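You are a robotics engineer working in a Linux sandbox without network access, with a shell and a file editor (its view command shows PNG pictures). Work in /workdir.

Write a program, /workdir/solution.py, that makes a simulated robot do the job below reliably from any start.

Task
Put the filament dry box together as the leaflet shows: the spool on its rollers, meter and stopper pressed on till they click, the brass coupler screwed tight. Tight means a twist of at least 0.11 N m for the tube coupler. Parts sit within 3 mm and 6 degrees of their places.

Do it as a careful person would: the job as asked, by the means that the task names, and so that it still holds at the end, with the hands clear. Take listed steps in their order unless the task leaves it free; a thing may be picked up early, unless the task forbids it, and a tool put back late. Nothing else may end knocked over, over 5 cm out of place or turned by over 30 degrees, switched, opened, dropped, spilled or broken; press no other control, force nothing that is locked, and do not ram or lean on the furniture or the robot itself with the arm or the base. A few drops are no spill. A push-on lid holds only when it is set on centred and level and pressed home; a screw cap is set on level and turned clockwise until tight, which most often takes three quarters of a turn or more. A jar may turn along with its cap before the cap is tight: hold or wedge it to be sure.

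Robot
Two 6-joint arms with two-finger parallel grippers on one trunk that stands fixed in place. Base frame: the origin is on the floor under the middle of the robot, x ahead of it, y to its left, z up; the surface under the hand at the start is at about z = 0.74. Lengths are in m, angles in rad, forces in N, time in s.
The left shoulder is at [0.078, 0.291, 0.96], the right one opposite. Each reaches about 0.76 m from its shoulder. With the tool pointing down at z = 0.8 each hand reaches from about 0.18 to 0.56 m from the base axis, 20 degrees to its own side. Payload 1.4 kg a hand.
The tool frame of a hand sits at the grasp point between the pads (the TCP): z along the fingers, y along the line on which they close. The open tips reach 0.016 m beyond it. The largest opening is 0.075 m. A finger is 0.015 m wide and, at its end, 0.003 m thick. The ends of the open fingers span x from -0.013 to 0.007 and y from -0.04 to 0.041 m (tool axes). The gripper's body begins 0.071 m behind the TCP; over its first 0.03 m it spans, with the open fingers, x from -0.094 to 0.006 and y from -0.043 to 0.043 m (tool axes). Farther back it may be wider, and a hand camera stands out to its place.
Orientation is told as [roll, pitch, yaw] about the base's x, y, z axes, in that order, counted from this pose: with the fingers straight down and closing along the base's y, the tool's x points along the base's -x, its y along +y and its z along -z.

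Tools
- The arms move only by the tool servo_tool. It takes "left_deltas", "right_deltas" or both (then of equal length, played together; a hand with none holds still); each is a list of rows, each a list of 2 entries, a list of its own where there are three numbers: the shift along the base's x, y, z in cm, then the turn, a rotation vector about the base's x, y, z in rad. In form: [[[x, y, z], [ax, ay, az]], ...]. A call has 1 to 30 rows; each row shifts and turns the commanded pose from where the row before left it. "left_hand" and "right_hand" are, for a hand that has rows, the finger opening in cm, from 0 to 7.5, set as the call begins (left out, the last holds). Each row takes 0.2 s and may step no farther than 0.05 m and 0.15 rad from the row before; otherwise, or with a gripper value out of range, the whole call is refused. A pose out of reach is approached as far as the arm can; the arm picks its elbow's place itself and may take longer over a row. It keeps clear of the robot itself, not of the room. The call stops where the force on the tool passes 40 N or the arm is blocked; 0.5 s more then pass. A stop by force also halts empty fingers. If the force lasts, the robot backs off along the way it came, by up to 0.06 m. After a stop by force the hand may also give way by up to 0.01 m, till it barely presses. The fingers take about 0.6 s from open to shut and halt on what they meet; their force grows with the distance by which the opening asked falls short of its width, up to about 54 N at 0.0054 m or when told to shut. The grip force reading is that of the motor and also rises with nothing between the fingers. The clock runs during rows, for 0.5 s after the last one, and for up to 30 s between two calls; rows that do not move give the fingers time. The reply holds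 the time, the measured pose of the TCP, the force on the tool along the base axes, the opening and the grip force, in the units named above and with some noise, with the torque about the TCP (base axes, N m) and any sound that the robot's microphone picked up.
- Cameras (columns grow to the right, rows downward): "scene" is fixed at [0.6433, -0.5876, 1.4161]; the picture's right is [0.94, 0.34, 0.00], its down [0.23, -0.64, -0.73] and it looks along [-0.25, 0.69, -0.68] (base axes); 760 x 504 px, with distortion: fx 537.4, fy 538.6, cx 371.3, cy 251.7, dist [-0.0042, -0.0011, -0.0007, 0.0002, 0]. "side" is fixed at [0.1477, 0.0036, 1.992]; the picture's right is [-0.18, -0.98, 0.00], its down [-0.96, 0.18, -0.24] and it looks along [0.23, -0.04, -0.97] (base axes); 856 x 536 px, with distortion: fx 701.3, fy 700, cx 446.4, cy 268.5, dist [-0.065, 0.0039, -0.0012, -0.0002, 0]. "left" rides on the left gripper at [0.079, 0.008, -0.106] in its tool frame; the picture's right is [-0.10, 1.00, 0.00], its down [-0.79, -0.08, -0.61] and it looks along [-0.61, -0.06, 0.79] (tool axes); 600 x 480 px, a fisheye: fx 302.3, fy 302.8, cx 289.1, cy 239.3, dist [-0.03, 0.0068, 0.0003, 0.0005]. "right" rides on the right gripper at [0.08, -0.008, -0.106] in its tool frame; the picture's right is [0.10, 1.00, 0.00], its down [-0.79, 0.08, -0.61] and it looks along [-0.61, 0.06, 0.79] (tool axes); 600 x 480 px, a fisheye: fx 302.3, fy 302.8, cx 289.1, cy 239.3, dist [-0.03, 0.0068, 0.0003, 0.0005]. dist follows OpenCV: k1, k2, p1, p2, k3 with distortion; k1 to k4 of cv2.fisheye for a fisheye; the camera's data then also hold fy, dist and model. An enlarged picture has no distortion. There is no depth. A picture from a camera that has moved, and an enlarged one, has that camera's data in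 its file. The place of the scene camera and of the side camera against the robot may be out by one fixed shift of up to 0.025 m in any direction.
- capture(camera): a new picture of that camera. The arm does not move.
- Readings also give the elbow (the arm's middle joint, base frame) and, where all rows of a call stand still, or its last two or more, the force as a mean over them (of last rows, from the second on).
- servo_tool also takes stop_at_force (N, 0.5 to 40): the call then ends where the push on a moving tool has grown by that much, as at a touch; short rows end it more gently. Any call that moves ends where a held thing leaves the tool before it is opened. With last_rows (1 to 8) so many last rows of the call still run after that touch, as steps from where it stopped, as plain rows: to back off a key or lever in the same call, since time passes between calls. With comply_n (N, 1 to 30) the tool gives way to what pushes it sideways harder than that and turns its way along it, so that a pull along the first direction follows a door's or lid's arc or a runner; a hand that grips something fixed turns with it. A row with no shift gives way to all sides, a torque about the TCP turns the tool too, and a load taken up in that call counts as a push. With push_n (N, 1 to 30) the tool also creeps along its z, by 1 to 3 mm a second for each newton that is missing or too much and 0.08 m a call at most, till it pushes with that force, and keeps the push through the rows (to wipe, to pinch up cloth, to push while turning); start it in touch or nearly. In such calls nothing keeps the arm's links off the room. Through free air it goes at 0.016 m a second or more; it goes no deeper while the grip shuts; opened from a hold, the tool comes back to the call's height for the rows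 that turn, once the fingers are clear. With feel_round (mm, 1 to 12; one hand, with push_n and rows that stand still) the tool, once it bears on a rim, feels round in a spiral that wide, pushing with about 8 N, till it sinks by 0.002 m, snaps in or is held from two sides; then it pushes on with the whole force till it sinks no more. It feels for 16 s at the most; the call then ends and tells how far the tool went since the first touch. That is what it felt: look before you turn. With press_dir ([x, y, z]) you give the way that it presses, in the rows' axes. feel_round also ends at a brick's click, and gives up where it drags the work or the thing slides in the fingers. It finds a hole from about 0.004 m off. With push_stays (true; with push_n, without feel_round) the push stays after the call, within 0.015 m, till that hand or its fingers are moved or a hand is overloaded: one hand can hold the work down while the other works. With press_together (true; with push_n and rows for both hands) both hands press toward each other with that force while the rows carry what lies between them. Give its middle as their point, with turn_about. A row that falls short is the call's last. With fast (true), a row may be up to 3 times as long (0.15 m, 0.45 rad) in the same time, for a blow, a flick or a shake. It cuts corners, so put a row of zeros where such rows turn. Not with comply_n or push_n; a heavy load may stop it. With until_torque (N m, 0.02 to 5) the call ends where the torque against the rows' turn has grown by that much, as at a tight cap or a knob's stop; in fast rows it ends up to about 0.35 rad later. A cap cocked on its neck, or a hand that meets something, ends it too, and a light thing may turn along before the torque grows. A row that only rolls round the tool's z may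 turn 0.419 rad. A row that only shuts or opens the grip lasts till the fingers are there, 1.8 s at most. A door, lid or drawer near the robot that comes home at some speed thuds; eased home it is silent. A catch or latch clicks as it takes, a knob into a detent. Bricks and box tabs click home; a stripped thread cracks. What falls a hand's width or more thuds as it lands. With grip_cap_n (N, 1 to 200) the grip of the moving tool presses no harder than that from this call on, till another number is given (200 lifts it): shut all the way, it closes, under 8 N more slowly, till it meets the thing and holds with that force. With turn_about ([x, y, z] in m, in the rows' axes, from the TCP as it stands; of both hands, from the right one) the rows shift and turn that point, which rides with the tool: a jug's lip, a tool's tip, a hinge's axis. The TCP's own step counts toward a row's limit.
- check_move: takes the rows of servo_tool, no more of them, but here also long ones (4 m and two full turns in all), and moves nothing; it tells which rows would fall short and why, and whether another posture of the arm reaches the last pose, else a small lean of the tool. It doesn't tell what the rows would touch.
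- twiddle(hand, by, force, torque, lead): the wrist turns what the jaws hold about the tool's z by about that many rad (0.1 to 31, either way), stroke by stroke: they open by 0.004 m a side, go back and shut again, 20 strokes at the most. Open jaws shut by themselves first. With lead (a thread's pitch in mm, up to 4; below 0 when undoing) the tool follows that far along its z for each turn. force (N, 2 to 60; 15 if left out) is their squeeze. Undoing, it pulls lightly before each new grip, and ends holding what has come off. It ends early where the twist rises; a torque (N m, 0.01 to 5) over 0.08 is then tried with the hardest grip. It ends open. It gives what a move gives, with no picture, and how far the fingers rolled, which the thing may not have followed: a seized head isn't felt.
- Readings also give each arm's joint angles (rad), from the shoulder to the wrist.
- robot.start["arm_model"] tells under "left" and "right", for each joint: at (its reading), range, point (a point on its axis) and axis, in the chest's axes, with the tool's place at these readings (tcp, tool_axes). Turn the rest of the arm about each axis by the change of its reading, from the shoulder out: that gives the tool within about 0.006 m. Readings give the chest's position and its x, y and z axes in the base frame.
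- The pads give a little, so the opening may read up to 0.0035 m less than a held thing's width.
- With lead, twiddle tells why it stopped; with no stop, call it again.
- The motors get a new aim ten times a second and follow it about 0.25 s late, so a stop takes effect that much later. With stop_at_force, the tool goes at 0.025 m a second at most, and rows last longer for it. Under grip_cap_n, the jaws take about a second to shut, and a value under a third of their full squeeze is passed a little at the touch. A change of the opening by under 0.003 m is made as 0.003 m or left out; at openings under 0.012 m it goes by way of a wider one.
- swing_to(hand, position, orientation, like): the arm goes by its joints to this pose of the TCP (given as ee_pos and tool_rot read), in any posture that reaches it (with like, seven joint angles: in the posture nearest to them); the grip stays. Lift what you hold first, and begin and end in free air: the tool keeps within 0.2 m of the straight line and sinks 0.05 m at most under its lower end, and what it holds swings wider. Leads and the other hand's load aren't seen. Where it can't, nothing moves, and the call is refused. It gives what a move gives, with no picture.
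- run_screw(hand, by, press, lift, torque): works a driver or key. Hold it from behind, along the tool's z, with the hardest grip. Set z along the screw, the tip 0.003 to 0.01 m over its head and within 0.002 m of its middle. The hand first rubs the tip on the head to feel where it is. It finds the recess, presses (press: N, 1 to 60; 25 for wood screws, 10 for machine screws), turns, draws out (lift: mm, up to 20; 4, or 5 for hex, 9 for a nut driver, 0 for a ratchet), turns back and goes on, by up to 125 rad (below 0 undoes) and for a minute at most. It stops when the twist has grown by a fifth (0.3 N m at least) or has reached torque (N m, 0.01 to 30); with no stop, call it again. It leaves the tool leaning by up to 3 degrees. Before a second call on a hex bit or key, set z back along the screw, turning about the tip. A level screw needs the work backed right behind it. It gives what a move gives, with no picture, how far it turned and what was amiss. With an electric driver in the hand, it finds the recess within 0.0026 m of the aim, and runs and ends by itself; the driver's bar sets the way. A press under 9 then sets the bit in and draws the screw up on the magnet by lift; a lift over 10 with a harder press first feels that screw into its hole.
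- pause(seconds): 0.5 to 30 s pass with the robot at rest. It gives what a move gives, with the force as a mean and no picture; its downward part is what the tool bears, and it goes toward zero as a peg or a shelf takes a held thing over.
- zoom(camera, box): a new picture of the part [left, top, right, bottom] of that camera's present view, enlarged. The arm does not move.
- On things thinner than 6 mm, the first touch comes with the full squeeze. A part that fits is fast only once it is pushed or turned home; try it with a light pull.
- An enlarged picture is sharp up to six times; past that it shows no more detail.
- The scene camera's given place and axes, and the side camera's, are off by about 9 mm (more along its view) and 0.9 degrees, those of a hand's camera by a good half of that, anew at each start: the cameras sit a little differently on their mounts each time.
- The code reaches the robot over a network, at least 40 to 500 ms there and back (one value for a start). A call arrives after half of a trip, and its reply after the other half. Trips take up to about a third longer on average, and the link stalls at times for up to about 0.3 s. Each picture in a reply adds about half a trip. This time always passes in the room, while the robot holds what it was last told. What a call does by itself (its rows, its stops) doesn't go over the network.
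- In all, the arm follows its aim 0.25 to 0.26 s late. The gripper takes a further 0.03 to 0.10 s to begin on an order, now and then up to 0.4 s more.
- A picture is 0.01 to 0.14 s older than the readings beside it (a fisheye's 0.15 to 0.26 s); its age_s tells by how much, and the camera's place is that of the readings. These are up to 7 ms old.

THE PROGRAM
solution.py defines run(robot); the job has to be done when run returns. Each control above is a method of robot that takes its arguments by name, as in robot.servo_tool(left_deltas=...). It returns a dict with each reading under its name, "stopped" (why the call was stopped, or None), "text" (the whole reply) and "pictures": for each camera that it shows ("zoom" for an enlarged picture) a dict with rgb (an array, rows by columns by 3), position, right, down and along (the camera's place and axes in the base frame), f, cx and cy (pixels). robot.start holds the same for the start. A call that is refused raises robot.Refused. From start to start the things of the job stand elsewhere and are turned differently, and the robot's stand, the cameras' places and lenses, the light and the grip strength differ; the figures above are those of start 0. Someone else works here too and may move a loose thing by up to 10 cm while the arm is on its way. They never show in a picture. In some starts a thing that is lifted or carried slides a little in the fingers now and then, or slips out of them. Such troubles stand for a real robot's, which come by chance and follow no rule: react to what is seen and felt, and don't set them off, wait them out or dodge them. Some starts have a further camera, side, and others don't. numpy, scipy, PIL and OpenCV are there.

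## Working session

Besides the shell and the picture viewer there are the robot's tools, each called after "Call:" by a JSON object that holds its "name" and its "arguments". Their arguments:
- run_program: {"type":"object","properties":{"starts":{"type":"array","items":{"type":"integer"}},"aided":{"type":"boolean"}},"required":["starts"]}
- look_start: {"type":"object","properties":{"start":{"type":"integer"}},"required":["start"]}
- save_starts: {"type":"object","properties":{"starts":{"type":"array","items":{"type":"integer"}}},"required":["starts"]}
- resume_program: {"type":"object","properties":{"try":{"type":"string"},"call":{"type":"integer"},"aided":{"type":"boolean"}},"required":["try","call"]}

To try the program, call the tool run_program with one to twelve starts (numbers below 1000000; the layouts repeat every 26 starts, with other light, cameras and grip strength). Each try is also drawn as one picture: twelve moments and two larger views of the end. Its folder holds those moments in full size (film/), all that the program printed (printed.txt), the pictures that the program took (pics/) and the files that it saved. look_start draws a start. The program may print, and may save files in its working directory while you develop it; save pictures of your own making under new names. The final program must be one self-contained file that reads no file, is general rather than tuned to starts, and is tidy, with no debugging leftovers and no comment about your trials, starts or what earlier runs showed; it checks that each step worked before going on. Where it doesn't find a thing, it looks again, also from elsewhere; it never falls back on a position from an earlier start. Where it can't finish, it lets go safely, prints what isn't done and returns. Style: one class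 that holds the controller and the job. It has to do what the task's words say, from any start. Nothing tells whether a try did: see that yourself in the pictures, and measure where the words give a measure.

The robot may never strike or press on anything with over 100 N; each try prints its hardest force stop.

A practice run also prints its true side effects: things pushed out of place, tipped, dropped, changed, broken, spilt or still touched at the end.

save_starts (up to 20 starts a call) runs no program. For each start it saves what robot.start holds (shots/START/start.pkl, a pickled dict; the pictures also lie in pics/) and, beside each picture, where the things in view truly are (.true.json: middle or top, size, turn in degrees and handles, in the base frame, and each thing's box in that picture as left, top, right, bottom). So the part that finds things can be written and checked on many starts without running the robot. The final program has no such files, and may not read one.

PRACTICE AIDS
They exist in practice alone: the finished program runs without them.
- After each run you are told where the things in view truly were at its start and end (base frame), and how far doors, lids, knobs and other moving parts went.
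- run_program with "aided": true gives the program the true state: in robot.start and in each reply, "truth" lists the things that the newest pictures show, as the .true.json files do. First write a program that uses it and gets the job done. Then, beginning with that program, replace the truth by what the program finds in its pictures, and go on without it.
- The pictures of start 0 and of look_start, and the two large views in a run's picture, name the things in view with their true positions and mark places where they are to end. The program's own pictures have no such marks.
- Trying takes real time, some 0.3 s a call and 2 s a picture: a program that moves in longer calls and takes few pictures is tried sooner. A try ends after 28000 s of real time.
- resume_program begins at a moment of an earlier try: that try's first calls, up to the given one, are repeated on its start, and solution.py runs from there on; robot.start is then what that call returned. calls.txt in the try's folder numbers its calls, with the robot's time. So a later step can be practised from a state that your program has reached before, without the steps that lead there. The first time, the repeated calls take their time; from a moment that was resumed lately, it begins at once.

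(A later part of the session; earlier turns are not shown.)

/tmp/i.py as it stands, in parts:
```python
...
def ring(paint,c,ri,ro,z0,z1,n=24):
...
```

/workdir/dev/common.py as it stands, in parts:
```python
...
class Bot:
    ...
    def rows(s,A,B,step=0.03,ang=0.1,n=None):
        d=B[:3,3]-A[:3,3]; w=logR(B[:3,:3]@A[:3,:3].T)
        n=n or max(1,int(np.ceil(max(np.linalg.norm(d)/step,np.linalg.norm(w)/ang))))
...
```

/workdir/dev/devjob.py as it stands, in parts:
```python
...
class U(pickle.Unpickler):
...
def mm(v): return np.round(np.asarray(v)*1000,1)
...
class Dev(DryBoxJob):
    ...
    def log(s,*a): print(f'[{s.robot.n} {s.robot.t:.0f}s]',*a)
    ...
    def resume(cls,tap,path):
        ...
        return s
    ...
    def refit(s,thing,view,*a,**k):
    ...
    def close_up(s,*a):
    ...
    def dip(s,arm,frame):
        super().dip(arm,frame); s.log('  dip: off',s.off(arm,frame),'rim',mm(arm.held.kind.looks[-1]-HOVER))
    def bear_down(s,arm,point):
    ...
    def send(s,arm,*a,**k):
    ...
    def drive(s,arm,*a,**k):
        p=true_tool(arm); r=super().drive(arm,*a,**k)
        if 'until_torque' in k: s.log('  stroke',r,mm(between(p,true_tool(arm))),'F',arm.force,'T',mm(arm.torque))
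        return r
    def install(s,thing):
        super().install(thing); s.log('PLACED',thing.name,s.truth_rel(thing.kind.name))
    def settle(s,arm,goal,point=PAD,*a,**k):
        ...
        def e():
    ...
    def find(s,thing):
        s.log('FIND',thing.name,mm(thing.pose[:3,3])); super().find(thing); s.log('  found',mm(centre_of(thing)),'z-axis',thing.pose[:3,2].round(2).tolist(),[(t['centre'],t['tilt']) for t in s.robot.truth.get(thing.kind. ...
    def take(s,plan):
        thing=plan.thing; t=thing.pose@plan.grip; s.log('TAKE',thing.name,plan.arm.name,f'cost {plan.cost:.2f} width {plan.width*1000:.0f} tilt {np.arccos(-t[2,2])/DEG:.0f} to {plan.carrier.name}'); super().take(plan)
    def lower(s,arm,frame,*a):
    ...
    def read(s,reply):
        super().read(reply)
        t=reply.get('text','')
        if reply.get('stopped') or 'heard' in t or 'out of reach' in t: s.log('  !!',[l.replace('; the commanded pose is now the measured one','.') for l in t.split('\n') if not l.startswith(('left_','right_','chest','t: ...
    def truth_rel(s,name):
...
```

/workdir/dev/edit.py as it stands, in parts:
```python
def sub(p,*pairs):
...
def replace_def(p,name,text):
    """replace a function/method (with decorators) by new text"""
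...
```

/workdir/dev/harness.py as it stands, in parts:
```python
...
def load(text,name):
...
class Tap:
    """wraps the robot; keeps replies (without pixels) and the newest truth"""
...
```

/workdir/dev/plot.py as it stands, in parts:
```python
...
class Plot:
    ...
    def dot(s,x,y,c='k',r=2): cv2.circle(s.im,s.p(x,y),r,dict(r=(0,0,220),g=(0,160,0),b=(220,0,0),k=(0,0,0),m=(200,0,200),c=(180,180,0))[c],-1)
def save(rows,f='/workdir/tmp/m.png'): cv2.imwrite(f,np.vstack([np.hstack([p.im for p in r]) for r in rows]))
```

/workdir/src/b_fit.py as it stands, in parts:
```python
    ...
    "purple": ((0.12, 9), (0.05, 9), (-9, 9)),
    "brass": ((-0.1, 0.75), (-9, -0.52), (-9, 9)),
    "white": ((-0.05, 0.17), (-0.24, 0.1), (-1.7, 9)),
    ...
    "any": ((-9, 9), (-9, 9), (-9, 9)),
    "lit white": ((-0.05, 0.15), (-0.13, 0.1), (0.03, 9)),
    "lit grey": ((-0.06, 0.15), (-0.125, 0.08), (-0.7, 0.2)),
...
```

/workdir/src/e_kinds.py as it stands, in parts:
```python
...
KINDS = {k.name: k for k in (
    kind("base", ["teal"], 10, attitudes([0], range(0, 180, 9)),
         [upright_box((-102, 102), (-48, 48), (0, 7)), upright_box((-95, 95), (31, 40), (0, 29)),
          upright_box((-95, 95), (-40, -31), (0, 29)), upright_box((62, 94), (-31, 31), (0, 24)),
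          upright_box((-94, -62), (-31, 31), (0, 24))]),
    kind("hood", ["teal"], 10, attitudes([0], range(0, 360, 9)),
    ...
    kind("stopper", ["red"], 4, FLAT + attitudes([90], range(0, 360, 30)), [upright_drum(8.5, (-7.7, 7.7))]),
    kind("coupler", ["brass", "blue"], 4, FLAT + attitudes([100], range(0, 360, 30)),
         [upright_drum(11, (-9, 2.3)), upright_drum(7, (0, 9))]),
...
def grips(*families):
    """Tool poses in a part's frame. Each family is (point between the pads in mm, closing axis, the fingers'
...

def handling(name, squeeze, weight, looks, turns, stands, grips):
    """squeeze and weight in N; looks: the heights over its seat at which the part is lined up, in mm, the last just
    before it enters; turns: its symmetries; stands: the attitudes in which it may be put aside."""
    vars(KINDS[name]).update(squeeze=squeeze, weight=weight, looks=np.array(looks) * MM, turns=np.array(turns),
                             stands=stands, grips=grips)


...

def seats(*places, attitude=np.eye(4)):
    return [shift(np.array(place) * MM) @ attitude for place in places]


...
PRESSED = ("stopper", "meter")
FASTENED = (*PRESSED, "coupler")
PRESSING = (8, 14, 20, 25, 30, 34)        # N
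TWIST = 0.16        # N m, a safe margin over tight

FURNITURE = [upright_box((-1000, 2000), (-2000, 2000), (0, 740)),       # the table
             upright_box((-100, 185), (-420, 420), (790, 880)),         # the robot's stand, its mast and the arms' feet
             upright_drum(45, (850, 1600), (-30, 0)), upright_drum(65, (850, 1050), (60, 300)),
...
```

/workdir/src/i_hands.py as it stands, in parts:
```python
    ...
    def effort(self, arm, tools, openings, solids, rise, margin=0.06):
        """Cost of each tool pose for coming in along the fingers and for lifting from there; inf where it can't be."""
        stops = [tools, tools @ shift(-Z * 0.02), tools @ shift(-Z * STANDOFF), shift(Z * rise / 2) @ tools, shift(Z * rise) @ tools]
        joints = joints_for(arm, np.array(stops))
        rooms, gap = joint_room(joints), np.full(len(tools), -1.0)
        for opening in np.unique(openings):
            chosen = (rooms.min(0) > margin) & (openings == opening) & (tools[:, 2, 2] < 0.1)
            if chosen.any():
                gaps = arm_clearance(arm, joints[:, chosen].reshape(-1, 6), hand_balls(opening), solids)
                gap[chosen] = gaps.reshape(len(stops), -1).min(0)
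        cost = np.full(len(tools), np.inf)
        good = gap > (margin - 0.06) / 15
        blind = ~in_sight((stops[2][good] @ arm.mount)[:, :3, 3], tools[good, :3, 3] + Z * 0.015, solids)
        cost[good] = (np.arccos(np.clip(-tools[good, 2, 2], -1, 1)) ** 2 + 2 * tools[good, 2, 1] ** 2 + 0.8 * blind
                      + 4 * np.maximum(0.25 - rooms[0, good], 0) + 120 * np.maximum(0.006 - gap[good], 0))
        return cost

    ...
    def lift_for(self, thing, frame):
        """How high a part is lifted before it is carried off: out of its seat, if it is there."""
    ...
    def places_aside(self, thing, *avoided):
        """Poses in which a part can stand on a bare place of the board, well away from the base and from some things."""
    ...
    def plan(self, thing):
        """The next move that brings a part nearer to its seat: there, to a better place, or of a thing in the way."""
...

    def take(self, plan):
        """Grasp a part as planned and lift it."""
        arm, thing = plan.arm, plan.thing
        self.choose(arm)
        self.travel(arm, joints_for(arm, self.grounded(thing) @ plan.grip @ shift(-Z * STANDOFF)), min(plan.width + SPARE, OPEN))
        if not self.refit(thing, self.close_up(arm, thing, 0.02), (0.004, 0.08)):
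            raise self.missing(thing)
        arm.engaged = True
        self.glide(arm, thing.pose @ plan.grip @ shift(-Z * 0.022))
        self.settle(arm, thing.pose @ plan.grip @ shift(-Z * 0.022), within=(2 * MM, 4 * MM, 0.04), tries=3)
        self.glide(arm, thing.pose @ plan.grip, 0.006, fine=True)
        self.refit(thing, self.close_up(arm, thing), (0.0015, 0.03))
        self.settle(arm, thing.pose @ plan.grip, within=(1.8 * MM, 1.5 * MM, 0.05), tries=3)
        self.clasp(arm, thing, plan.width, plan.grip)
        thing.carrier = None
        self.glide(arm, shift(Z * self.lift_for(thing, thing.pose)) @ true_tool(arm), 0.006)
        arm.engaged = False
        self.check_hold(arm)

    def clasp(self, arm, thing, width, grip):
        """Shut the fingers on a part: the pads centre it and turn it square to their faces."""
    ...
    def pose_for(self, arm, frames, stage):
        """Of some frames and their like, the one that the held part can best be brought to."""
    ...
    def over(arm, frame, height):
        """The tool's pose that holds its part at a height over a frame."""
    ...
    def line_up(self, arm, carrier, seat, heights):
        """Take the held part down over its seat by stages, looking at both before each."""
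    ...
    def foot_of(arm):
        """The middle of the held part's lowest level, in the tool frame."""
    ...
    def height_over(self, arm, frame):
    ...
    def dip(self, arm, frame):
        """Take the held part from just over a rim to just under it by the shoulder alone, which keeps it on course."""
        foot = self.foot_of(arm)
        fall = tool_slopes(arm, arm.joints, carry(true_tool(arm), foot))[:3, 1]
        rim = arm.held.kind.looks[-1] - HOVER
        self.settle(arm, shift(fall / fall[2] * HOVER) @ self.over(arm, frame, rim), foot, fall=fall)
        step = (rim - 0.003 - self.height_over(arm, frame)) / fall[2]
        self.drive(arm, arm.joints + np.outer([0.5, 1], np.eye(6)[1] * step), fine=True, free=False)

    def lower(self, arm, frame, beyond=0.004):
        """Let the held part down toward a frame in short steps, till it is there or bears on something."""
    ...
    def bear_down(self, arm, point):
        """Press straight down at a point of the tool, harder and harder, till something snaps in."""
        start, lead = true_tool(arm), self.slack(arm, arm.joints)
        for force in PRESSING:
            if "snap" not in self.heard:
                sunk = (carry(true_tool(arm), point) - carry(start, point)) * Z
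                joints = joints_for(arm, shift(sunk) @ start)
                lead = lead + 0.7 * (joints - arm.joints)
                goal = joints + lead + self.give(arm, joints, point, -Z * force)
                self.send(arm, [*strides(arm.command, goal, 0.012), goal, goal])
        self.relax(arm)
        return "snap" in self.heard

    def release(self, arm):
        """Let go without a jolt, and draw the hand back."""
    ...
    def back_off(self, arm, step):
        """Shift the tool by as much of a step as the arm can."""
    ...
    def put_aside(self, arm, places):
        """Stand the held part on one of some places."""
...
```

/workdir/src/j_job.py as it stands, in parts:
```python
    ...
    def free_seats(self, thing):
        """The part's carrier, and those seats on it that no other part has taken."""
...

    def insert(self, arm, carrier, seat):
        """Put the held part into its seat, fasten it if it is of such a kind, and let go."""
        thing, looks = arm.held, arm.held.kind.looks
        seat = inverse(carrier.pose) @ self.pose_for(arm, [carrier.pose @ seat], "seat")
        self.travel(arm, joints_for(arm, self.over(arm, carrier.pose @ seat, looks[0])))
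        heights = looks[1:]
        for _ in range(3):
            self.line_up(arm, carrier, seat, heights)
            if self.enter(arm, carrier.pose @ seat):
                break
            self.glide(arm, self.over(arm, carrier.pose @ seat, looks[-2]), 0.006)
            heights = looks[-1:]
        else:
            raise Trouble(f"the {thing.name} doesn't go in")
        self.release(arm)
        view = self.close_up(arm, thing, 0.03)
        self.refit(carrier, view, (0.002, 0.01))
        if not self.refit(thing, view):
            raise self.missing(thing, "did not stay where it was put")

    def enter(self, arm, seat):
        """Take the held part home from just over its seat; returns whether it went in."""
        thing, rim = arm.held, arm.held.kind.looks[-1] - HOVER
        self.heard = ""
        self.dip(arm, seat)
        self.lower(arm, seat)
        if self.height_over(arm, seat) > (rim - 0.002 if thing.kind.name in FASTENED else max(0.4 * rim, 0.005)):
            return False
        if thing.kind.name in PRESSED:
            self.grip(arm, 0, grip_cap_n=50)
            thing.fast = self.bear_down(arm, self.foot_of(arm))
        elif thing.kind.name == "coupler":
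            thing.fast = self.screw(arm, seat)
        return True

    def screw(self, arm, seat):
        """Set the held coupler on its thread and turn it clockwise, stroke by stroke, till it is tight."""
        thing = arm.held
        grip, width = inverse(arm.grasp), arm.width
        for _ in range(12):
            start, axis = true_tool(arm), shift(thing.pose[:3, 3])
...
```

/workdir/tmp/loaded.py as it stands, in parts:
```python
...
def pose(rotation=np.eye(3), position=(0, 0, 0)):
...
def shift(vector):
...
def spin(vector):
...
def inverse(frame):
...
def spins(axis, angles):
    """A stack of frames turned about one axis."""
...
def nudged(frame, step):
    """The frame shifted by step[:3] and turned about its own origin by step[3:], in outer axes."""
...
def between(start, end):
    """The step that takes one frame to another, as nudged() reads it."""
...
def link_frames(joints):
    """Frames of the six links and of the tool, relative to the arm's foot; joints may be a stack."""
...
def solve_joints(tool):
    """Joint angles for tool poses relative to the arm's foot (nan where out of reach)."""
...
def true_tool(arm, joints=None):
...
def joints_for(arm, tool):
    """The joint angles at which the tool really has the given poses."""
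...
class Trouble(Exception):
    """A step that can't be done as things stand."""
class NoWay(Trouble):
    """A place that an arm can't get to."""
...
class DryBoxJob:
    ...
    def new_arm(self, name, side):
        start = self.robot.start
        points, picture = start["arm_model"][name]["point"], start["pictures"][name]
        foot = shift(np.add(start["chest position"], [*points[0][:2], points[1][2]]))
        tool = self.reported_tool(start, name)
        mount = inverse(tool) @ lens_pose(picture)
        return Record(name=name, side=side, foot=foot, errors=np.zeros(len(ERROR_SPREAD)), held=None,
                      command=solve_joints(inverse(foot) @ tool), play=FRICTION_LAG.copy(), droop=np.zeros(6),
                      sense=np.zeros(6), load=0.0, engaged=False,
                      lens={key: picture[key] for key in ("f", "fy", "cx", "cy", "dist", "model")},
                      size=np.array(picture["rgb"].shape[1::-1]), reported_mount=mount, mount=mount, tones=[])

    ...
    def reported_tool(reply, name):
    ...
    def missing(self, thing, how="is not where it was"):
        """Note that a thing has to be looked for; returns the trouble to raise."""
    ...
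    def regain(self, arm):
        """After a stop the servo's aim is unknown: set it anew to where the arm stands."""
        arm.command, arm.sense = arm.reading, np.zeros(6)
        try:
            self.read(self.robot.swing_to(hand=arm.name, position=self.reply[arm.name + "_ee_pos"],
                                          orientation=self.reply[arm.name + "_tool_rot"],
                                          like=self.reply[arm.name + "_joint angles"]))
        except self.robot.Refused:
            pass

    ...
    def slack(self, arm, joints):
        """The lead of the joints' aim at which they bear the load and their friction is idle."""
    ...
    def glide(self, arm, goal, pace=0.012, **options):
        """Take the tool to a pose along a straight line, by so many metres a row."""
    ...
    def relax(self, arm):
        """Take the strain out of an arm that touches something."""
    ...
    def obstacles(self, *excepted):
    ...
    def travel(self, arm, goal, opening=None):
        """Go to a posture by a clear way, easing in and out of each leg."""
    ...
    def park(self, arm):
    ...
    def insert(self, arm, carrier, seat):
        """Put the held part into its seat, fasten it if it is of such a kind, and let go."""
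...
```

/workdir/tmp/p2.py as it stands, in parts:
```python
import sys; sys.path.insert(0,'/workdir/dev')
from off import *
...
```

```bash
cd /workdir && python3 - <<'E'
import pickle,numpy as np
d=pickle.load(open('runs/020_start22/tape.pkl','rb'))
for c in (487,488,489,490,491,518,519,520,521,522,523):
    n,k,r=d['log'][c-41]; T={t['name']:t for t in r.get('truth') or []}
    print(c,n,r.get('t'),r.get('right_ee_pos'),r.get('right_tool_rot'),r.get('right_opening'),r.get('right_finger_force'),T['tube coupler']['centre'],T['clear hood']['centre'],T['clear hood']['tilt'],T['roller base']['centre'])
E
```

```text
487 zoom None None None None None [0.53, -0.122, 0.908] [0.452, -0.125, 0.837] 0 [0.453, -0.125, 0.76]
488 zoom None None None None None [0.53, -0.122, 0.908] [0.452, -0.125, 0.837] 0 [0.453, -0.125, 0.76]
489 servo_tool 762.9 [0.5292, -0.1215, 0.9205] [-0.038, -0.374, -0.449] 0.0205 16.9 [0.529, -0.122, 0.909] [0.452, -0.125, 0.838] 0 [0.453, -0.125, 0.76]
490 servo_tool 764.4 [0.529, -0.1212, 0.9206] [-0.038, -0.375, -0.448] 0.0285 0.1 [0.53, -0.122, 0.908] [0.453, -0.125, 0.837] 0 [0.453, -0.125, 0.76]
491 servo_tool 768.2 [0.5274, -0.1248, 0.9194] [-0.039, -0.393, 1.117] 0.0285 0.0 [0.53, -0.122, 0.908] [0.453, -0.125, 0.837] 0 [0.453, -0.125, 0.76]
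518 servo_tool 814.4 [0.5281, -0.1197, 0.9193] [-0.04, -0.368, -0.42] 0.0204 17.6 [0.53, -0.122, 0.907] [0.453, -0.125, 0.837] 0 [0.453, -0.125, 0.76]
519 servo_tool 815.7 [0.5281, -0.1199, 0.9202] [-0.035, -0.377, -0.47] 0.0204 17.3 [0.53, -0.123, 0.907] [0.452, -0.125, 0.838] 0 [0.453, -0.125, 0.76]
520 zoom None None None None None [0.53, -0.123, 0.907] [0.452, -0.125, 0.838] 0 [0.453, -0.125, 0.76]
521 zoom None None None None None [0.53, -0.122, 0.907] [0.452, -0.125, 0.838] 0 [0.453, -0.125, 0.76]
522 servo_tool 817.6 [0.5266, -0.1215, 0.9235] [-0.037, -0.368, -0.471] 0.0204 17.2 [0.528, -0.122, 0.911] [0.452, -0.125, 0.84] 1 [0.453, -0.125, 0.76]
523 servo_tool 819.5 [0.5263, -0.1208, 0.924] [-0.035, -0.369, -0.47] 0.0304 0.1 [0.53, -0.122, 0.907] [0.453, -0.125, 0.837] 0 [0.453, -0.125, 0.76]
```

```bash
cd /workdir && python3 - <<'E'
import sys; sys.path.insert(0,'dev')
from devjob import *
st=U(open('runs/020_start22/state_meter.pkl','rb')).load(); a=st['arms'][1]
d=pickle.load(open('runs/020_start22/tape.pkl','rb'))
T=link_frames(a.command)[-1]
for c in range(378,525):
    n,k,r=d['log'][c-41]
    if n!='servo_tool': continue
    for s,w in k.get('right_deltas',[]): T=nudged(T,np.r_[np.array(s)/100,w])
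    q=solve_joints(inverse(a.foot)@DryBoxJob.reported_tool(r,'right'))
    if c>=508: print(c,'q',mm(q).round(),'lead',mm(solve_joints(T)-q).round(),r['right_ft_force'])
E
```

```text
508 q [ 334.  772.  995. 1071.  249. -757.] lead [-10.  29. -18.  15.  24.  -9.] [-5.0, 0.1, -1.3]
509 q [ 332.  779.  982. 1079.  252. -761.] lead [-8. 23. -5.  7. 20. -6.] [-5.8, -1.2, 0.3]
510 q [ 345.  761. 1013. 1031.  195. -587.] lead [  8. -31.  30. -29. -11.  18.] [6.4, 1.0, 2.5]
511 q [ 354.  740. 1053.  981.  131. -412.] lead [  8. -25.  17. -18. -12.  17.] [6.1, 1.7, 2.6]
512 q [ 363.  738. 1056.  967.   65. -243.] lead [  8. -29.  25. -26. -14.  20.] [4.7, 1.9, 0.8]
513 q [ 372.  743. 1052.  965.   -6.  -72.] lead [  7.  24.  -6.   1. -12.  18.] [-5.9, -2.1, 0.2]
514 q [ 382.  754. 1032.  982.  -76.   98.] lead [  7.  24.  -6.   2. -11.  18.] [-5.7, -1.9, 0.9]
515 q [ 389.  778.  988. 1025. -138.  266.] lead [  7.  19.   4.  -5. -14.  21.] [-6.1, -1.8, 0.1]
516 q [ 395.  815.  919. 1092. -198.  444.] lead [  8.  10.  20. -17. -16.  16.] [-6.1, -3.3, -0.7]
517 q [ 400.  856.  843. 1169. -251.  621.] lead [  8.   8.  25. -19. -18.  16.] [-5.8, -3.6, 0.4]
518 q [ 404.  905.  749. 1261. -295.  798.] lead [  8.   9.  22. -13. -19.  19.] [-5.6, -3.3, -0.1]
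519 q [ 406.  903.  749. 1268. -310.  848.] lead [  7. -29.  25. -19. -15.  14.] [-3.0, -1.8, -0.6]
522 q [ 402.  906.  730. 1292. -304.  847.] lead [ -2.  -2.  16. -21.   5.  -1.] [-6.9, -3.1, -3.7]
523 q [ 403.  903.  735. 1288. -303.  847.] lead [ -3.   1.  11. -18.   4.  -0.] [0.4, -0.5, -0.6]
524 q [ 428.  953.  508. 1480. -306.  866.] lead [  8.  -4.  44. -26. -12.  16.] [-5.3, -3.1, -1.7]
```

```bash
cd /workdir && cat > tmp/lead.py <<'E'
import sys; sys.path.insert(0,'dev')
from devjob import *
def data(run,name,first=None):
    d=pickle.load(open(f'runs/{run}/tape.pkl','rb')); 
    if first: d0=pickle.load(open(f'runs/{first[0]}/tape.pkl','rb')); d=dict(start=d0['start'],log=d0['log'][:first[1]]+d['log'])
    s=d['start']; pts=s['arm_model'][name]['point']; foot=shift(np.add(s['chest position'],[*pts[0][:2],pts[1][2]]))
    T=inverse(foot)@DryBoxJob.reported_tool(s,name); out=[]
    for c,(n,k,r) in enumerate(d['log']):
        if n=='swing_to' and k['hand']==name: break
        if n!='servo_tool' or name+'_deltas' not in k: continue
        if r['stopped'] or 'out of reach' in r['text']: break
        Ts=[T]
        for sh,w in k[name+'_deltas']: T=nudged(T,np.r_[np.array(sh)/100,w]); Ts.append(T)
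        Q=solve_joints(np.array(Ts)); q=solve_joints(inverse(foot)@DryBoxJob.reported_tool(r,name))
        if len(Q)<9: continue
        dq=Q[-1]-Q[-6]; mono=(np.abs(np.diff(Q[-6:],axis=0)).sum(0)-np.abs(dq))<1e-3
        s_=np.sign(dq)*(np.abs(dq)>0.02)*mono
        Ji=np.array([(solve_joints(nudged(T,1e-5*e))-Q[-1])/1e-5 for e in np.eye(6)]).T
        out.append((c,q,Q[-1]-q,s_,Ji,r[name+'_opening']))
    return out
def reg(D,useJ=True):
    A=[];b=[];J=[]
    for c,q,lead,s,Ji,op in D:
        sl=np.cumsum(q[1:4])-[0,ELBOW_CRANK,0]; lev=np.cumsum((np.sin(sl)*[UPPER_ARM,FOREARM,.14])[::-1])[::-1]
        for j in range(6):
            if s[j]:
                row=np.zeros(21); row[j]=s[j]; row[6+j]=1
                if 1<=j<=3: row[11+j]=lev[j-1]
                if useJ: row[15:]=-Ji[j]
                A.append(row); b.append(lead[j]); J.append(j)
    A,b,J=map(np.array,(A,b,J)); w=np.ones(len(b)); pr=np.r_[[.1]*6,[.003]*6,[.03]*3,[.01]*3,[.02]*3]
    for _ in range(6):
        x=np.linalg.solve(A.T@(A*w[:,None])/.003**2+np.diag(pr**-2),A.T@(b*w)/.003**2); e=b-A@x; w=1/(1+(e/.006)**2)
    print('  play',mm(x[:6]),'const',mm(x[6:12]),'grav',mm(x[12:15]),'delta',mm(x[15:]),'res',[round(float(np.median(np.abs(e[J==j]))*1480),1) for j in range(6)],len(D))
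for run,first in (('020_start22',('019_start22',40)),('019_start22',None),('019_start13',None),('019_start4',None)):
    for name in('left','right'):
        D=data(run,name,first); print(run,name)
        if len(D)>12: reg(D,False); reg(D)
E
python3 tmp/lead.py
```

```text
020_start22 left
020_start22 right
  play [ 8.6 25.9 15.6 11.4 14.8 11.8] const [-1.1  0.2  2.1 -5.1  0.6 -1.3] grav [ -4.1  -3.6 -13.2] delta [0. 0. 0. 0. 0. 0.] res [2.1, 4.4, 6.8, 7.1, 3.5, 2.4] 63
  play [ 8.5 26.3 16.  11.1 15.  12.1] const [-1.1 -0.7  1.8 -4.2 -3.7  0. ] grav [ -3.3 -13.2  -7.9] delta [ 0.8 -0.6  0.8 -3.6 -3.6 -2.3] res [2.1, 4.8, 8.0, 5.6, 3.2, 2.5] 63
019_start22 left
019_start22 right
019_start13 left
019_start13 right
  play [ 9.3 22.9 21.  15.6 15.  12.3] const [ 0.6 -1.3 -1.8 -0.  -0.4 -1.2] grav [  3.2  -6.2 -21.6] delta [0. 0. 0. 0. 0. 0.] res [2.2, 9.7, 10.1, 6.5, 2.5, 3.0] 19
  play [ 9.1 22.6 21.3 15.6 15.  12.4] const [-0.7 -0.7 -1.8 -1.1 -2.3 -0.7] grav [ 2.5 -3.7 -8. ] delta [ 0.4 -0.9 -0.4 -2.3 -0.8 -2.5] res [2.5, 8.5, 8.5, 6.4, 2.2, 2.5] 19
019_start4 left
019_start4 right
  play [ 6.5 18.4 18.1 12.8 18.5 14.8] const [ 0.6  2.1 -0.3 -1.3 -0.2 -0.3] grav [  0.5 -19.3  17. ] delta [0. 0. 0. 0. 0. 0.] res [4.3, 3.4, 6.0, 2.8, 5.0, 2.6] 15
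  play [ 6.1 18.3 18.6 13.5 18.  15.3] const [-1.8  2.5 -1.   0.8 -0.8  0.7] grav [  8.2 -25.9  25.2] delta [ 0.9 -1.1 -0.3 -0.9  1.  -4. ] res [4.2, 2.3, 4.8, 3.3, 4.4, 2.9] 15
```

```bash
cd /workdir && cat > tmp/lead2.py <<'E'
import sys; sys.path.insert(0,'dev')
from devjob import *
d0=pickle.load(open('runs/019_start22/tape.pkl','rb')); d=pickle.load(open('runs/020_start22/tape.pkl','rb')); log=d0['log'][:40]+d['log']; s=d0['start']; name='right'
pts=s['arm_model'][name]['point']; foot=shift(np.add(s['chest position'],[*pts[0][:2],pts[1][2]]))
T=inverse(foot)@DryBoxJob.reported_tool(s,name); rows=[]; qp=solve_joints(T)
for c,(n,k,r) in enumerate(log):
    if n!='servo_tool' or name+'_deltas' not in k: continue
    Q0=solve_joints(T)
    for sh,w in k[name+'_deltas']: T=nudged(T,np.r_[np.array(sh)/100,w])
    Q=solve_joints(T); q=solve_joints(inverse(foot)@DryBoxJob.reported_tool(r,name)); ja=np.array(r[name+'_joint angles'])
    rows.append((c+1,len(k[name+'_deltas']),q,q-qp,Q-q,ja)); qp=q
print('reported vs solved');
for c,n,q,dq,lead,ja in rows[::60]: print(c,mm(q).round(),mm(ja).round())
import matplotlib; matplotlib.use('Agg')
E
python3 tmp/lead2.py 2>&1 | tail -9; cat dev/plot.py | head -20
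```

```text
284 [ 350.  827.  896. 1312.   83. -673.] [ 351.  827.    0.  895. 1312. 1489. -672.]
368 [ 410.  592. 1301. 1281.   40.  782.] [ 410.  590.    0. 1306. 1279. 1531.  782.]
440 [ 325.  820.  906. 1146.  290. -826.] [ 325.  819.    0.  908. 1145. 1281. -826.]
508 [ 334.  772.  995. 1071.  249. -757.] [ 333.  773.    0.  995. 1072. 1321. -757.]
Traceback (most recent call last):
  File "/workdir/tmp/lead2.py", line 14, in <module>
    import matplotlib; matplotlib.use('Agg')
    ^^^^^^^^^^^^^^^^^
ModuleNotFoundError: No module named 'matplotlib'
import cv2,numpy as np
class Plot:
    def __init__(s,title,xl,yl,gx,gy,w=250,h=250):
        s.im=np.full((h,w,3),255,np.uint8); s.xl,s.yl,s.w,s.h=xl,yl,w,h
        for x in np.arange(np.ceil(xl[0]/gx)*gx,xl[1],gx): cv2.line(s.im,s.p(x,yl[0]),s.p(x,yl[1]),(150,)*3 if abs(x)<1e-9 else (225,)*3)
        for y in np.arange(np.ceil(yl[0]/gy)*gy,yl[1],gy): cv2.line(s.im,s.p(xl[0],y),s.p(xl[1],y),(150,)*3 if abs(y)<1e-9 else (225,)*3)
        cv2.rectangle(s.im,(0,0),(w-1,h-1),(0,0,0)); cv2.putText(s.im,f'{title} g{gx}/{gy}',(3,12),0,.4,(0,0,0),1,cv2.LINE_AA)
    def p(s,x,y): return int((x-s.xl[0])/(s.xl[1]-s.xl[0])*s.w),int(s.h-(y-s.yl[0])/(s.yl[1]-s.yl[0])*s.h)
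    def dot(s,x,y,c='k',r=2): cv2.circle(s.im,s.p(x,y),r,dict(r=(0,0,220),g=(0,160,0),b=(220,0,0),k=(0,0,0),m=(200,0,200),c=(180,180,0))[c],-1)
def save(rows,f='/workdir/tmp/m.png'): cv2.imwrite(f,np.vstack([np.hstack([p.im for p in r]) for r in rows]))
```

```bash
cd /workdir && sed -i '/matplotlib/d; /print(/d' tmp/lead2.py && cat >> tmp/lead2.py <<'E'
from plot import *
R=[]
for lo,hi in((0,.9),(.9,1.25),(1.25,3)):
    P_=[Plot(f'j{j+1} elbow {lo}-{hi}',(-150,150),(-60,60),50,10,380,300) for j in(1,2,3,4)]
    for c,n,q,dq,lead,ja in rows:
        if lo<=q[2]<hi:
            for p,j in zip(P_,(1,2,3,4)): p.dot(np.clip(dq[j]*1e3,-148,148),lead[j]*1e3,'r' if c>400 else 'b')
    R.append(P_)
save(R)
E
python3 tmp/lead2.py
```

```text
(no output)
```

View /workdir/tmp/m.png

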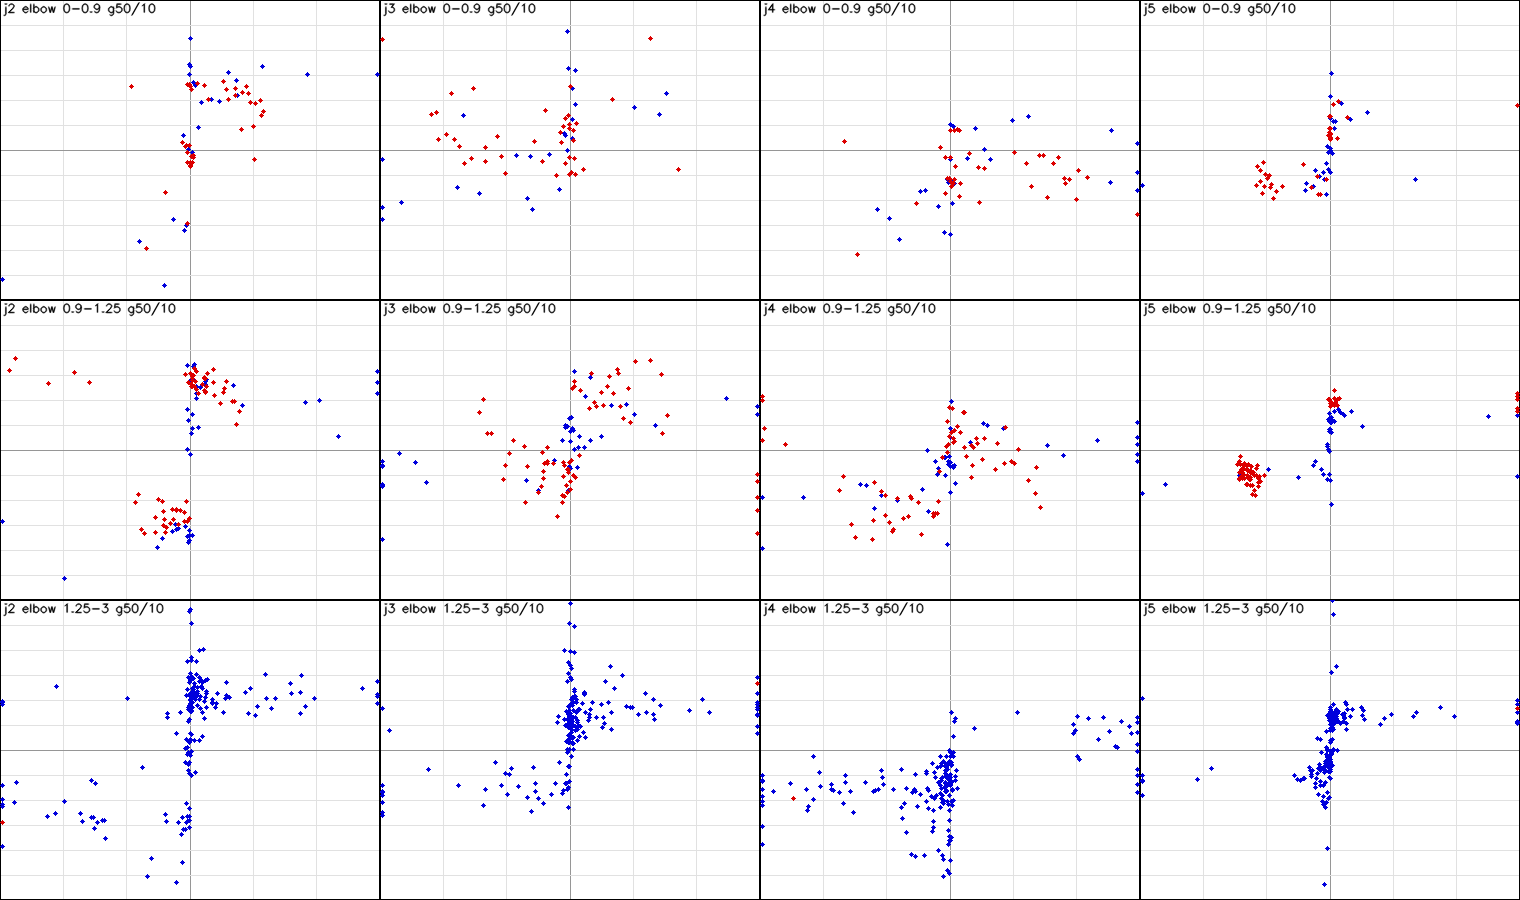

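```bash
cd /workdir
python3 - <<'E'
import sys,re; sys.path.insert(0,'/workdir/dev')
from edit import *
sub('src/b_fit.py',('''    "brass": ((-0.1, 0.75), (-9, -0.52), (-9, 9)),''','''    "brass": ((-9, 0.75), (-9, -0.48), (-9, 9)),'''),
('''    "lit white":''','''    "lit brass": ((-0.1, 0.75), (-9, -0.52), (-9, 9)),
    "lit white":'''))
s=open('src/e_kinds.py').read()
a=s.index('def handling('); b=s.index('def seats(')
s=s[:a]+'''def pinches(level, closing, pitches, width):
    """Families of grips from above whose fingertips reach down to a level of the part, in mm."""
    return [((0, 0, level + 5.5 * np.cos(pitch * DEG) + 5 * abs(np.sin(pitch * DEG))), closing, -Z, [pitch], width, 0) for pitch in pitches]


def handling(name, squeeze, weight, rim, looks, turns, stands, grips):
    """squeeze and weight in N; rim: the height over its seat at which a part that is off centre lands, and looks: those
    at which it is lined up, in mm; turns: its symmetries; stands: the attitudes in which it may be put aside."""
    vars(KINDS[name]).update(squeeze=squeeze, weight=weight, rim=rim * MM, looks=np.array(looks) * MM, turns=np.array(turns),
                             stands=stands, grips=grips)


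def yawed(step, span=180, attitude=np.eye(4)):
    return [each @ attitude for each in spins(Z, np.arange(0, span, step) * DEG)]


ON_SIDE, ROUND = spin(Y * np.pi / 2), yawed(10, 360)
ROUND_BOTH_WAYS = ROUND + yawed(10, 360, spin(X * np.pi))
SLIGHT, STEEP = range(-40, 41, 10), range(-70, 71, 10)
handling("roller", 20, 0.2, 17.5, (36, 24), ROUND_BOTH_WAYS, yawed(45, 180, ON_SIDE),
         grips(*[((1, 0, z), Y, -X, STEEP, 16, abs(z) / 40) for z in (-10, 0, 10)]))
handling("cartridge", 20, 0.4, 16.5, (35, 23), [np.eye(4)] + [spin(axis * np.pi) for axis in (X, Y, Z)],
         yawed(45) + yawed(45, 180, ON_SIDE),
         grips(*[((0, 0, z), X, -Z, STEEP, 22, cost) for z, cost in ((12, 0), (19, 0.3))],
               *[((0, 0, z), Y, -Z, STEEP, 50, cost) for z, cost in ((12, 0.15), (19, 0.45))]))
handling("spool", 30, 3.0, 4.5, (40, 26, 11), ROUND_BOTH_WAYS, yawed(45, 180, ON_SIDE),
         grips(*[((r, 0, 0), Z, -X, range(-45, 46, 15), 44, cost) for r, cost in ((33, 0), (45, 0.5))]))
handling("hood", 30, 2.5, 21.5, (146, 136, 75, 40, 28), [np.eye(4)], yawed(45, 360),
         grips(*[((0, 0, 153), axis * s, -Z, range(-50, 51, 5), width, cost)
                 for axis, width, cost in ((X, 44, 0), (Y, 14, 1)) for s in (-1, 1)]))
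handling("meter", 25, 0.2, 6.3, (25, 13), [np.eye(4)], yawed(120, 360),
         grips(*[family for each in ROUND for family in pinches(1.8, each[:3, 0], SLIGHT, 41)]))
handling("stopper", 25, 0.05, 8.2, (27, 15), ROUND, [np.eye(4)] + yawed(90, 360, ON_SIDE), grips(*pinches(-2.7, Y, STEEP, 17)))
handling("coupler", 20, 0.2, 8, (27, 15), ROUND, [np.eye(4)], grips(*pinches(-4.5, Y, STEEP, 21.6)))


'''+s[b:]
s=s.replace('kind("coupler", ["brass", "blue"]','kind("coupler", ["lit brass", "blue"]')
open('src/e_kinds.py','w').write(s)
sub('src/i_hands.py',('''        rim = arm.held.kind.looks[-1] - HOVER
''','''        rim = arm.held.kind.rim
'''),
('''                      + 4 * np.maximum(0.25 - rooms[0, good], 0) + 120 * np.maximum(0.006 - gap[good], 0))''',
'''                      + 4 * np.maximum(0.25 - rooms[0, good], 0) + 120 * np.maximum(0.006 - gap[good], 0)
                      + np.maximum(1.2 - joints[0, good, 2], 0))'''),
('''    def take(self, plan):
        """Grasp a part as planned and lift it."""''','''    def grasp(self, plan):
        """Shut the fingers on a part as planned."""'''),
('''        thing.carrier = None
        self.glide(arm, shift(Z * self.lift_for(thing, thing.pose)) @ true_tool(arm), 0.006)
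''','''        thing.carrier = None

    def lift(self, arm):
        self.glide(arm, shift(Z * self.lift_for(arm.held, arm.held.pose)) @ true_tool(arm), 0.006)
'''),
('''        start, lead = true_tool(arm), self.slack(arm, arm.joints)
''','''        self.grip(arm, 0, grip_cap_n=50)
        start, lead = true_tool(arm), self.slack(arm, arm.joints)
'''))
s=open('src/j_job.py').read()
a=s.index('    def insert(')
s=s[:a]+'''    def insert(self, arm, carrier, seat):
        """Put the held part into its seat."""
        thing, kind = arm.held, arm.held.kind
        seat = inverse(carrier.pose) @ self.pose_for(arm, [carrier.pose @ seat], "seat")
        self.travel(arm, joints_for(arm, self.over(arm, carrier.pose @ seat, kind.looks[0])))
        heights = kind.looks[1:]
        for _ in range(4):
            self.line_up(arm, carrier, seat, heights)
            self.dip(arm, carrier.pose @ seat)
            self.lower(arm, carrier.pose @ seat)
            if self.height_over(arm, carrier.pose @ seat) < np.clip(kind.rim - 0.0025, 0.0035, 0.0065):
                return
            self.glide(arm, self.over(arm, carrier.pose @ seat, kind.rim + 0.016), 0.006)
            heights = kind.looks[-1:]
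        raise Trouble(f"the {thing.name} doesn't go in")

    def screw(self, arm):
        """Turn the held coupler clockwise, stroke by stroke; returns whether it got tight."""
        thing, grip, width = arm.held, inverse(arm.grasp), arm.width
        axis = shift(thing.pose[:3, 3])
        tools = axis @ spins(Z, np.arange(72, -73, -1) * NUDGE) @ inverse(axis) @ true_tool(arm)
        free = np.isfinite(self.effort(arm, tools, np.full(len(tools), width + 0.008), self.obstacles(), 0.005, 0.03))
        done = min(np.append(free[71::-1], False).argmin(), 72)
        tools, turned = tools[72 - done:73 + np.append(free[73:], False).argmin()], 0.0
        if len(tools) < 10:
            raise NoWay("no room to turn the coupler")
        for _ in range(40):
            path = joints_for(arm, shift(-Z * (0.0015 + PITCH * turned)) @ tools)
            if self.drive(arm, path[done:], free=False, until_torque=TWIST):
                return True
            turned, done = turned + (len(tools) - 1 - done) * NUDGE / (2 * np.pi), 0
            if turned > MOST_TURNS:
                break
            self.relax(arm)
            arm.held, home = None, shift(-Z * PITCH * turned) @ tools[0]
            self.grip(arm, width + 0.008)
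            self.drive(arm, [*joints_for(arm, shift(-Z * PITCH * turned) @ tools[:0:-4]), joints_for(arm, home)])
            self.settle(arm, home, within=(1.5 * MM, 1.5 * MM, 0.05), tries=3)
            thing.pose = home @ inverse(grip)
            self.clasp(arm, thing, width, grip)
        return False

    def fasten(self, arm):
        """Press or screw the held part home in its seat, if it is of such a kind."""
        thing = arm.held
        if thing.kind.name in PRESSED:
            thing.fast = self.bear_down(arm, self.foot_of(arm))
        elif thing.kind.name in FASTENED:
            thing.fast = self.screw(arm)

    def leave(self, arm, carrier):
        """Let go of a part in its seat, and see how it lies."""
        thing = arm.held
        self.release(arm)
        view = self.close_up(arm, thing, 0.03)
        self.refit(carrier, view, (0.002, 0.01))
        if not self.refit(thing, view) and not thing.fast:
            raise self.missing(thing, "did not stay where it was put")

    def clear_up(self):
        """Get the hands free and find what is lost."""
        for arm in self.arms:
            if arm.held is not None and not self.seated(arm.held):
                if arm.engaged:
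                    self.back_off(arm, Z * self.lift_for(arm.held, arm.held.pose))
                    arm.engaged = False
                self.put_aside(arm, self.places_aside(arm.held))
            elif arm.engaged:
                self.release(arm)
        while self.lost:
            self.find(self.lost[0])
            self.lost.pop(0)

    def install(self, thing):
        for _ in range(4):
            try:
                self.clear_up()
                seated = self.seated(thing)
                if thing.fast or seated and thing.kind.name not in FASTENED:
                    thing.carrier = self.free_seats(thing)[0]
                    return
                plan, self.heard = self.plan(thing), ""
                self.grasp(plan)
                if plan.carrier is self.board:
                    self.lift(plan.arm)
                    self.put_aside(plan.arm, [self.board.pose @ plan.seat])
                    continue
                if not seated:
                    self.lift(plan.arm)
                    self.insert(plan.arm, plan.carrier, plan.seat)
                self.fasten(plan.arm)
                self.leave(plan.arm, plan.carrier)
            except Trouble as trouble:
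                print(f"Trying again: {trouble}.")
        raise Trouble(f"the {thing.name} could not be fitted")
'''
open('src/j_job.py','w').write(s)
sub('src/e_kinds.py',('TWIST = 0.16        # N m, a safe margin over tight\n','''TWIST = 0.16                              # N m, a safe margin over tight
PITCH, MOST_TURNS = 1 * MM, 5             # of the coupler's thread
NUDGE = 2.5 * DEG                         # its turn in one row
'''))
replace_def('dev/devjob.py','enter','')
sub('dev/devjob.py',('def take(s,plan):','def grasp(s,plan):'),('super().take(plan)','super().grasp(plan)'),("mm(arm.held.kind.looks[-1]-HOVER)","mm(arm.held.kind.rim)"),
("'F',arm.force,'T',mm(arm.torque))\n        return r\n    def install","'F',arm.force,'T',mm(arm.torque),s.tr())\n        return r\n    def tr(s):\n        T=s.robot.truth; return [(T[n][0]['yaw'],T[n][0]['centre'][2]) for n in('coupler','hood') if n in T]\n    def install"))
E
cat > solution.py <<'E'
import sys; sys.path.insert(0,'/workdir/dev')
from devjob import *
class X(Dev):
    def screw(s,arm):
        r=super().screw(arm)
        if r:
            s.log('PROBE',s.reply['text'][-600:])
            s.grip(arm,0,grip_cap_n=50); s.relax(arm); axis=shift(arm.held.pose[:3,3]); T=true_tool(arm); q=arm.joints; c=arm.command
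            for k in range(1,22):
                goal=c+joints_for(arm,axis@spin(-Z*k*0.012)@inverse(axis)@T)-joints_for(arm,T)
                s.send(arm,[goal]*3); s.log('  probe',k*12,'turned',mm(between(T,true_tool(arm))[5]),'T',mm(arm.torque).round(),s.tr())
                if 'crack' in s.heard: break
        return r
def run(robot):
    st=os.getcwd().split('start')[-1]
    sys.stdout=open('log.txt','w',buffering=1)
    job=X.resume(Tap(robot),f'/workdir/runs/020_start{st}/state_meter.pkl'); job.read(robot.start)
    try:
        for n in ('base','hood','meter','stopper'): print(n,job.truth_rel(n))
        for n in ("coupler",): job.install(job.things[n])
        for a in job.arms: job.park(a)
    except Exception: traceback.print_exc(file=sys.stdout)
    finally: job.robot.save(); job.save('end')
E
python3 -c "
import sys; sys.path.insert(0,'dev')
import devjob"; sed -n '376,379p' runs/020_start22/calls.txt | cut -c1-150
```

```text
376 582.3 s servo_tool
377 582.5 s zoom
378 589.1 s servo_tool
379 589.2 s zoom
```

Call:
{"name": "resume_program", "arguments": {"try": "020_start22", "call": 377, "aided": true}}

```text
start 22: the program ran to its end; ended at 1068 s after 156 calls; force stops 1, the hardest at 51 N; side effects: dry coupler on the floor; picture: runs/021_start22/film.png
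truly, at the start (base frame, m): roller base middle [0.454, -0.126, 0.76], turned -9.0 degrees; spool roller middle [0.293, -0.44, 0.753], turned 31.0 degrees; desiccant cartridge middle [0.493, -0.252, 0.775], turned 121.0 degrees; spool roller middle [0.427, -0.488, 0.75], turned 90.0 degrees; desiccant cartridge middle [0.248, -0.145, 0.775], turned -4.0 degrees; sample spool middle [0.463, -0.358, 0.809], turned -93.0 degrees; clear hood middle [0.442, 0.056, 0.829], turned 54.0 degrees; humidity meter middle [0.394, -0.293, 0.754], turned -98.0 degrees; outlet stopper middle [0.264, -0.271, 0.754], turned -121.0 degrees; tube coupler middle [0.306, 0.072, 0.755], turned 162.0 degrees; roller rest middle [0.307, -0.346, 0.752], turned -93.0 degrees; dry box kit board middle [0.393, -0.155, 0.743], turned -93.0 degrees; spool cradle middle [0.463, -0.358, 0.753], turned -93.0 degrees; folded blue t-shirt middle [0.405, 0.295, 0.771], turned -89.0 degrees; folded blue t-shirt middle [0.415, 0.299, 0.75], turned -91.0 degrees; dry box leaflet middle [0.694, -0.151, 0.873], turned -88.0 degrees
truly, at the end (base frame, m): roller base middle [0.427, -0.164, 0.76], turned 16.0 degrees; spool roller middle [0.461, -0.153, 0.768], turned -165.0 degrees; desiccant cartridge middle [0.573, -0.138, 0.751], turned -54.0 degrees; spool roller middle [0.39, -0.162, 0.774], turned -132.0 degrees; desiccant cartridge middle [0.249, -0.143, 0.775], turned -1.0 degrees; sample spool middle [0.574, -0.202, 0.781], turned -5.0 degrees; clear hood middle [0.387, -0.075, 0.829], turned 18.0 degrees; humidity meter middle [0.394, -0.293, 0.754], turned -98.0 degrees; outlet stopper middle [0.258, -0.259, 0.754], turned -107.0 degrees; tube coupler middle [0.498, -0.437, 0.011],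 turned 66.0 degrees; blue t-shirt middle [0.438, -0.649, 0.777], its own corners (two of the hem, then the upper outer ends) [[0.414, -0.678, 0.745], [0.425, -0.619, 0.745], [0.408, -0.56, 0.745], [0.484, -0.695, 0.745]], the middle of its top edge [0.452, -0.622, 0.804], 19% lying open; shirt basket middle [0.43, -0.64, 0.77], turned -90.0 degrees; folded blue t-shirt middle [0.404, 0.323, 0.771], turned -73.0 degrees; roller rest middle [0.323, -0.387, 0.752], turned -93.0 degrees; folded blue t-shirt middle [0.417, 0.332, 0.75], turned -78.0 degrees; spool cradle middle [0.461, -0.359, 0.753], turned -93.0 degrees
```

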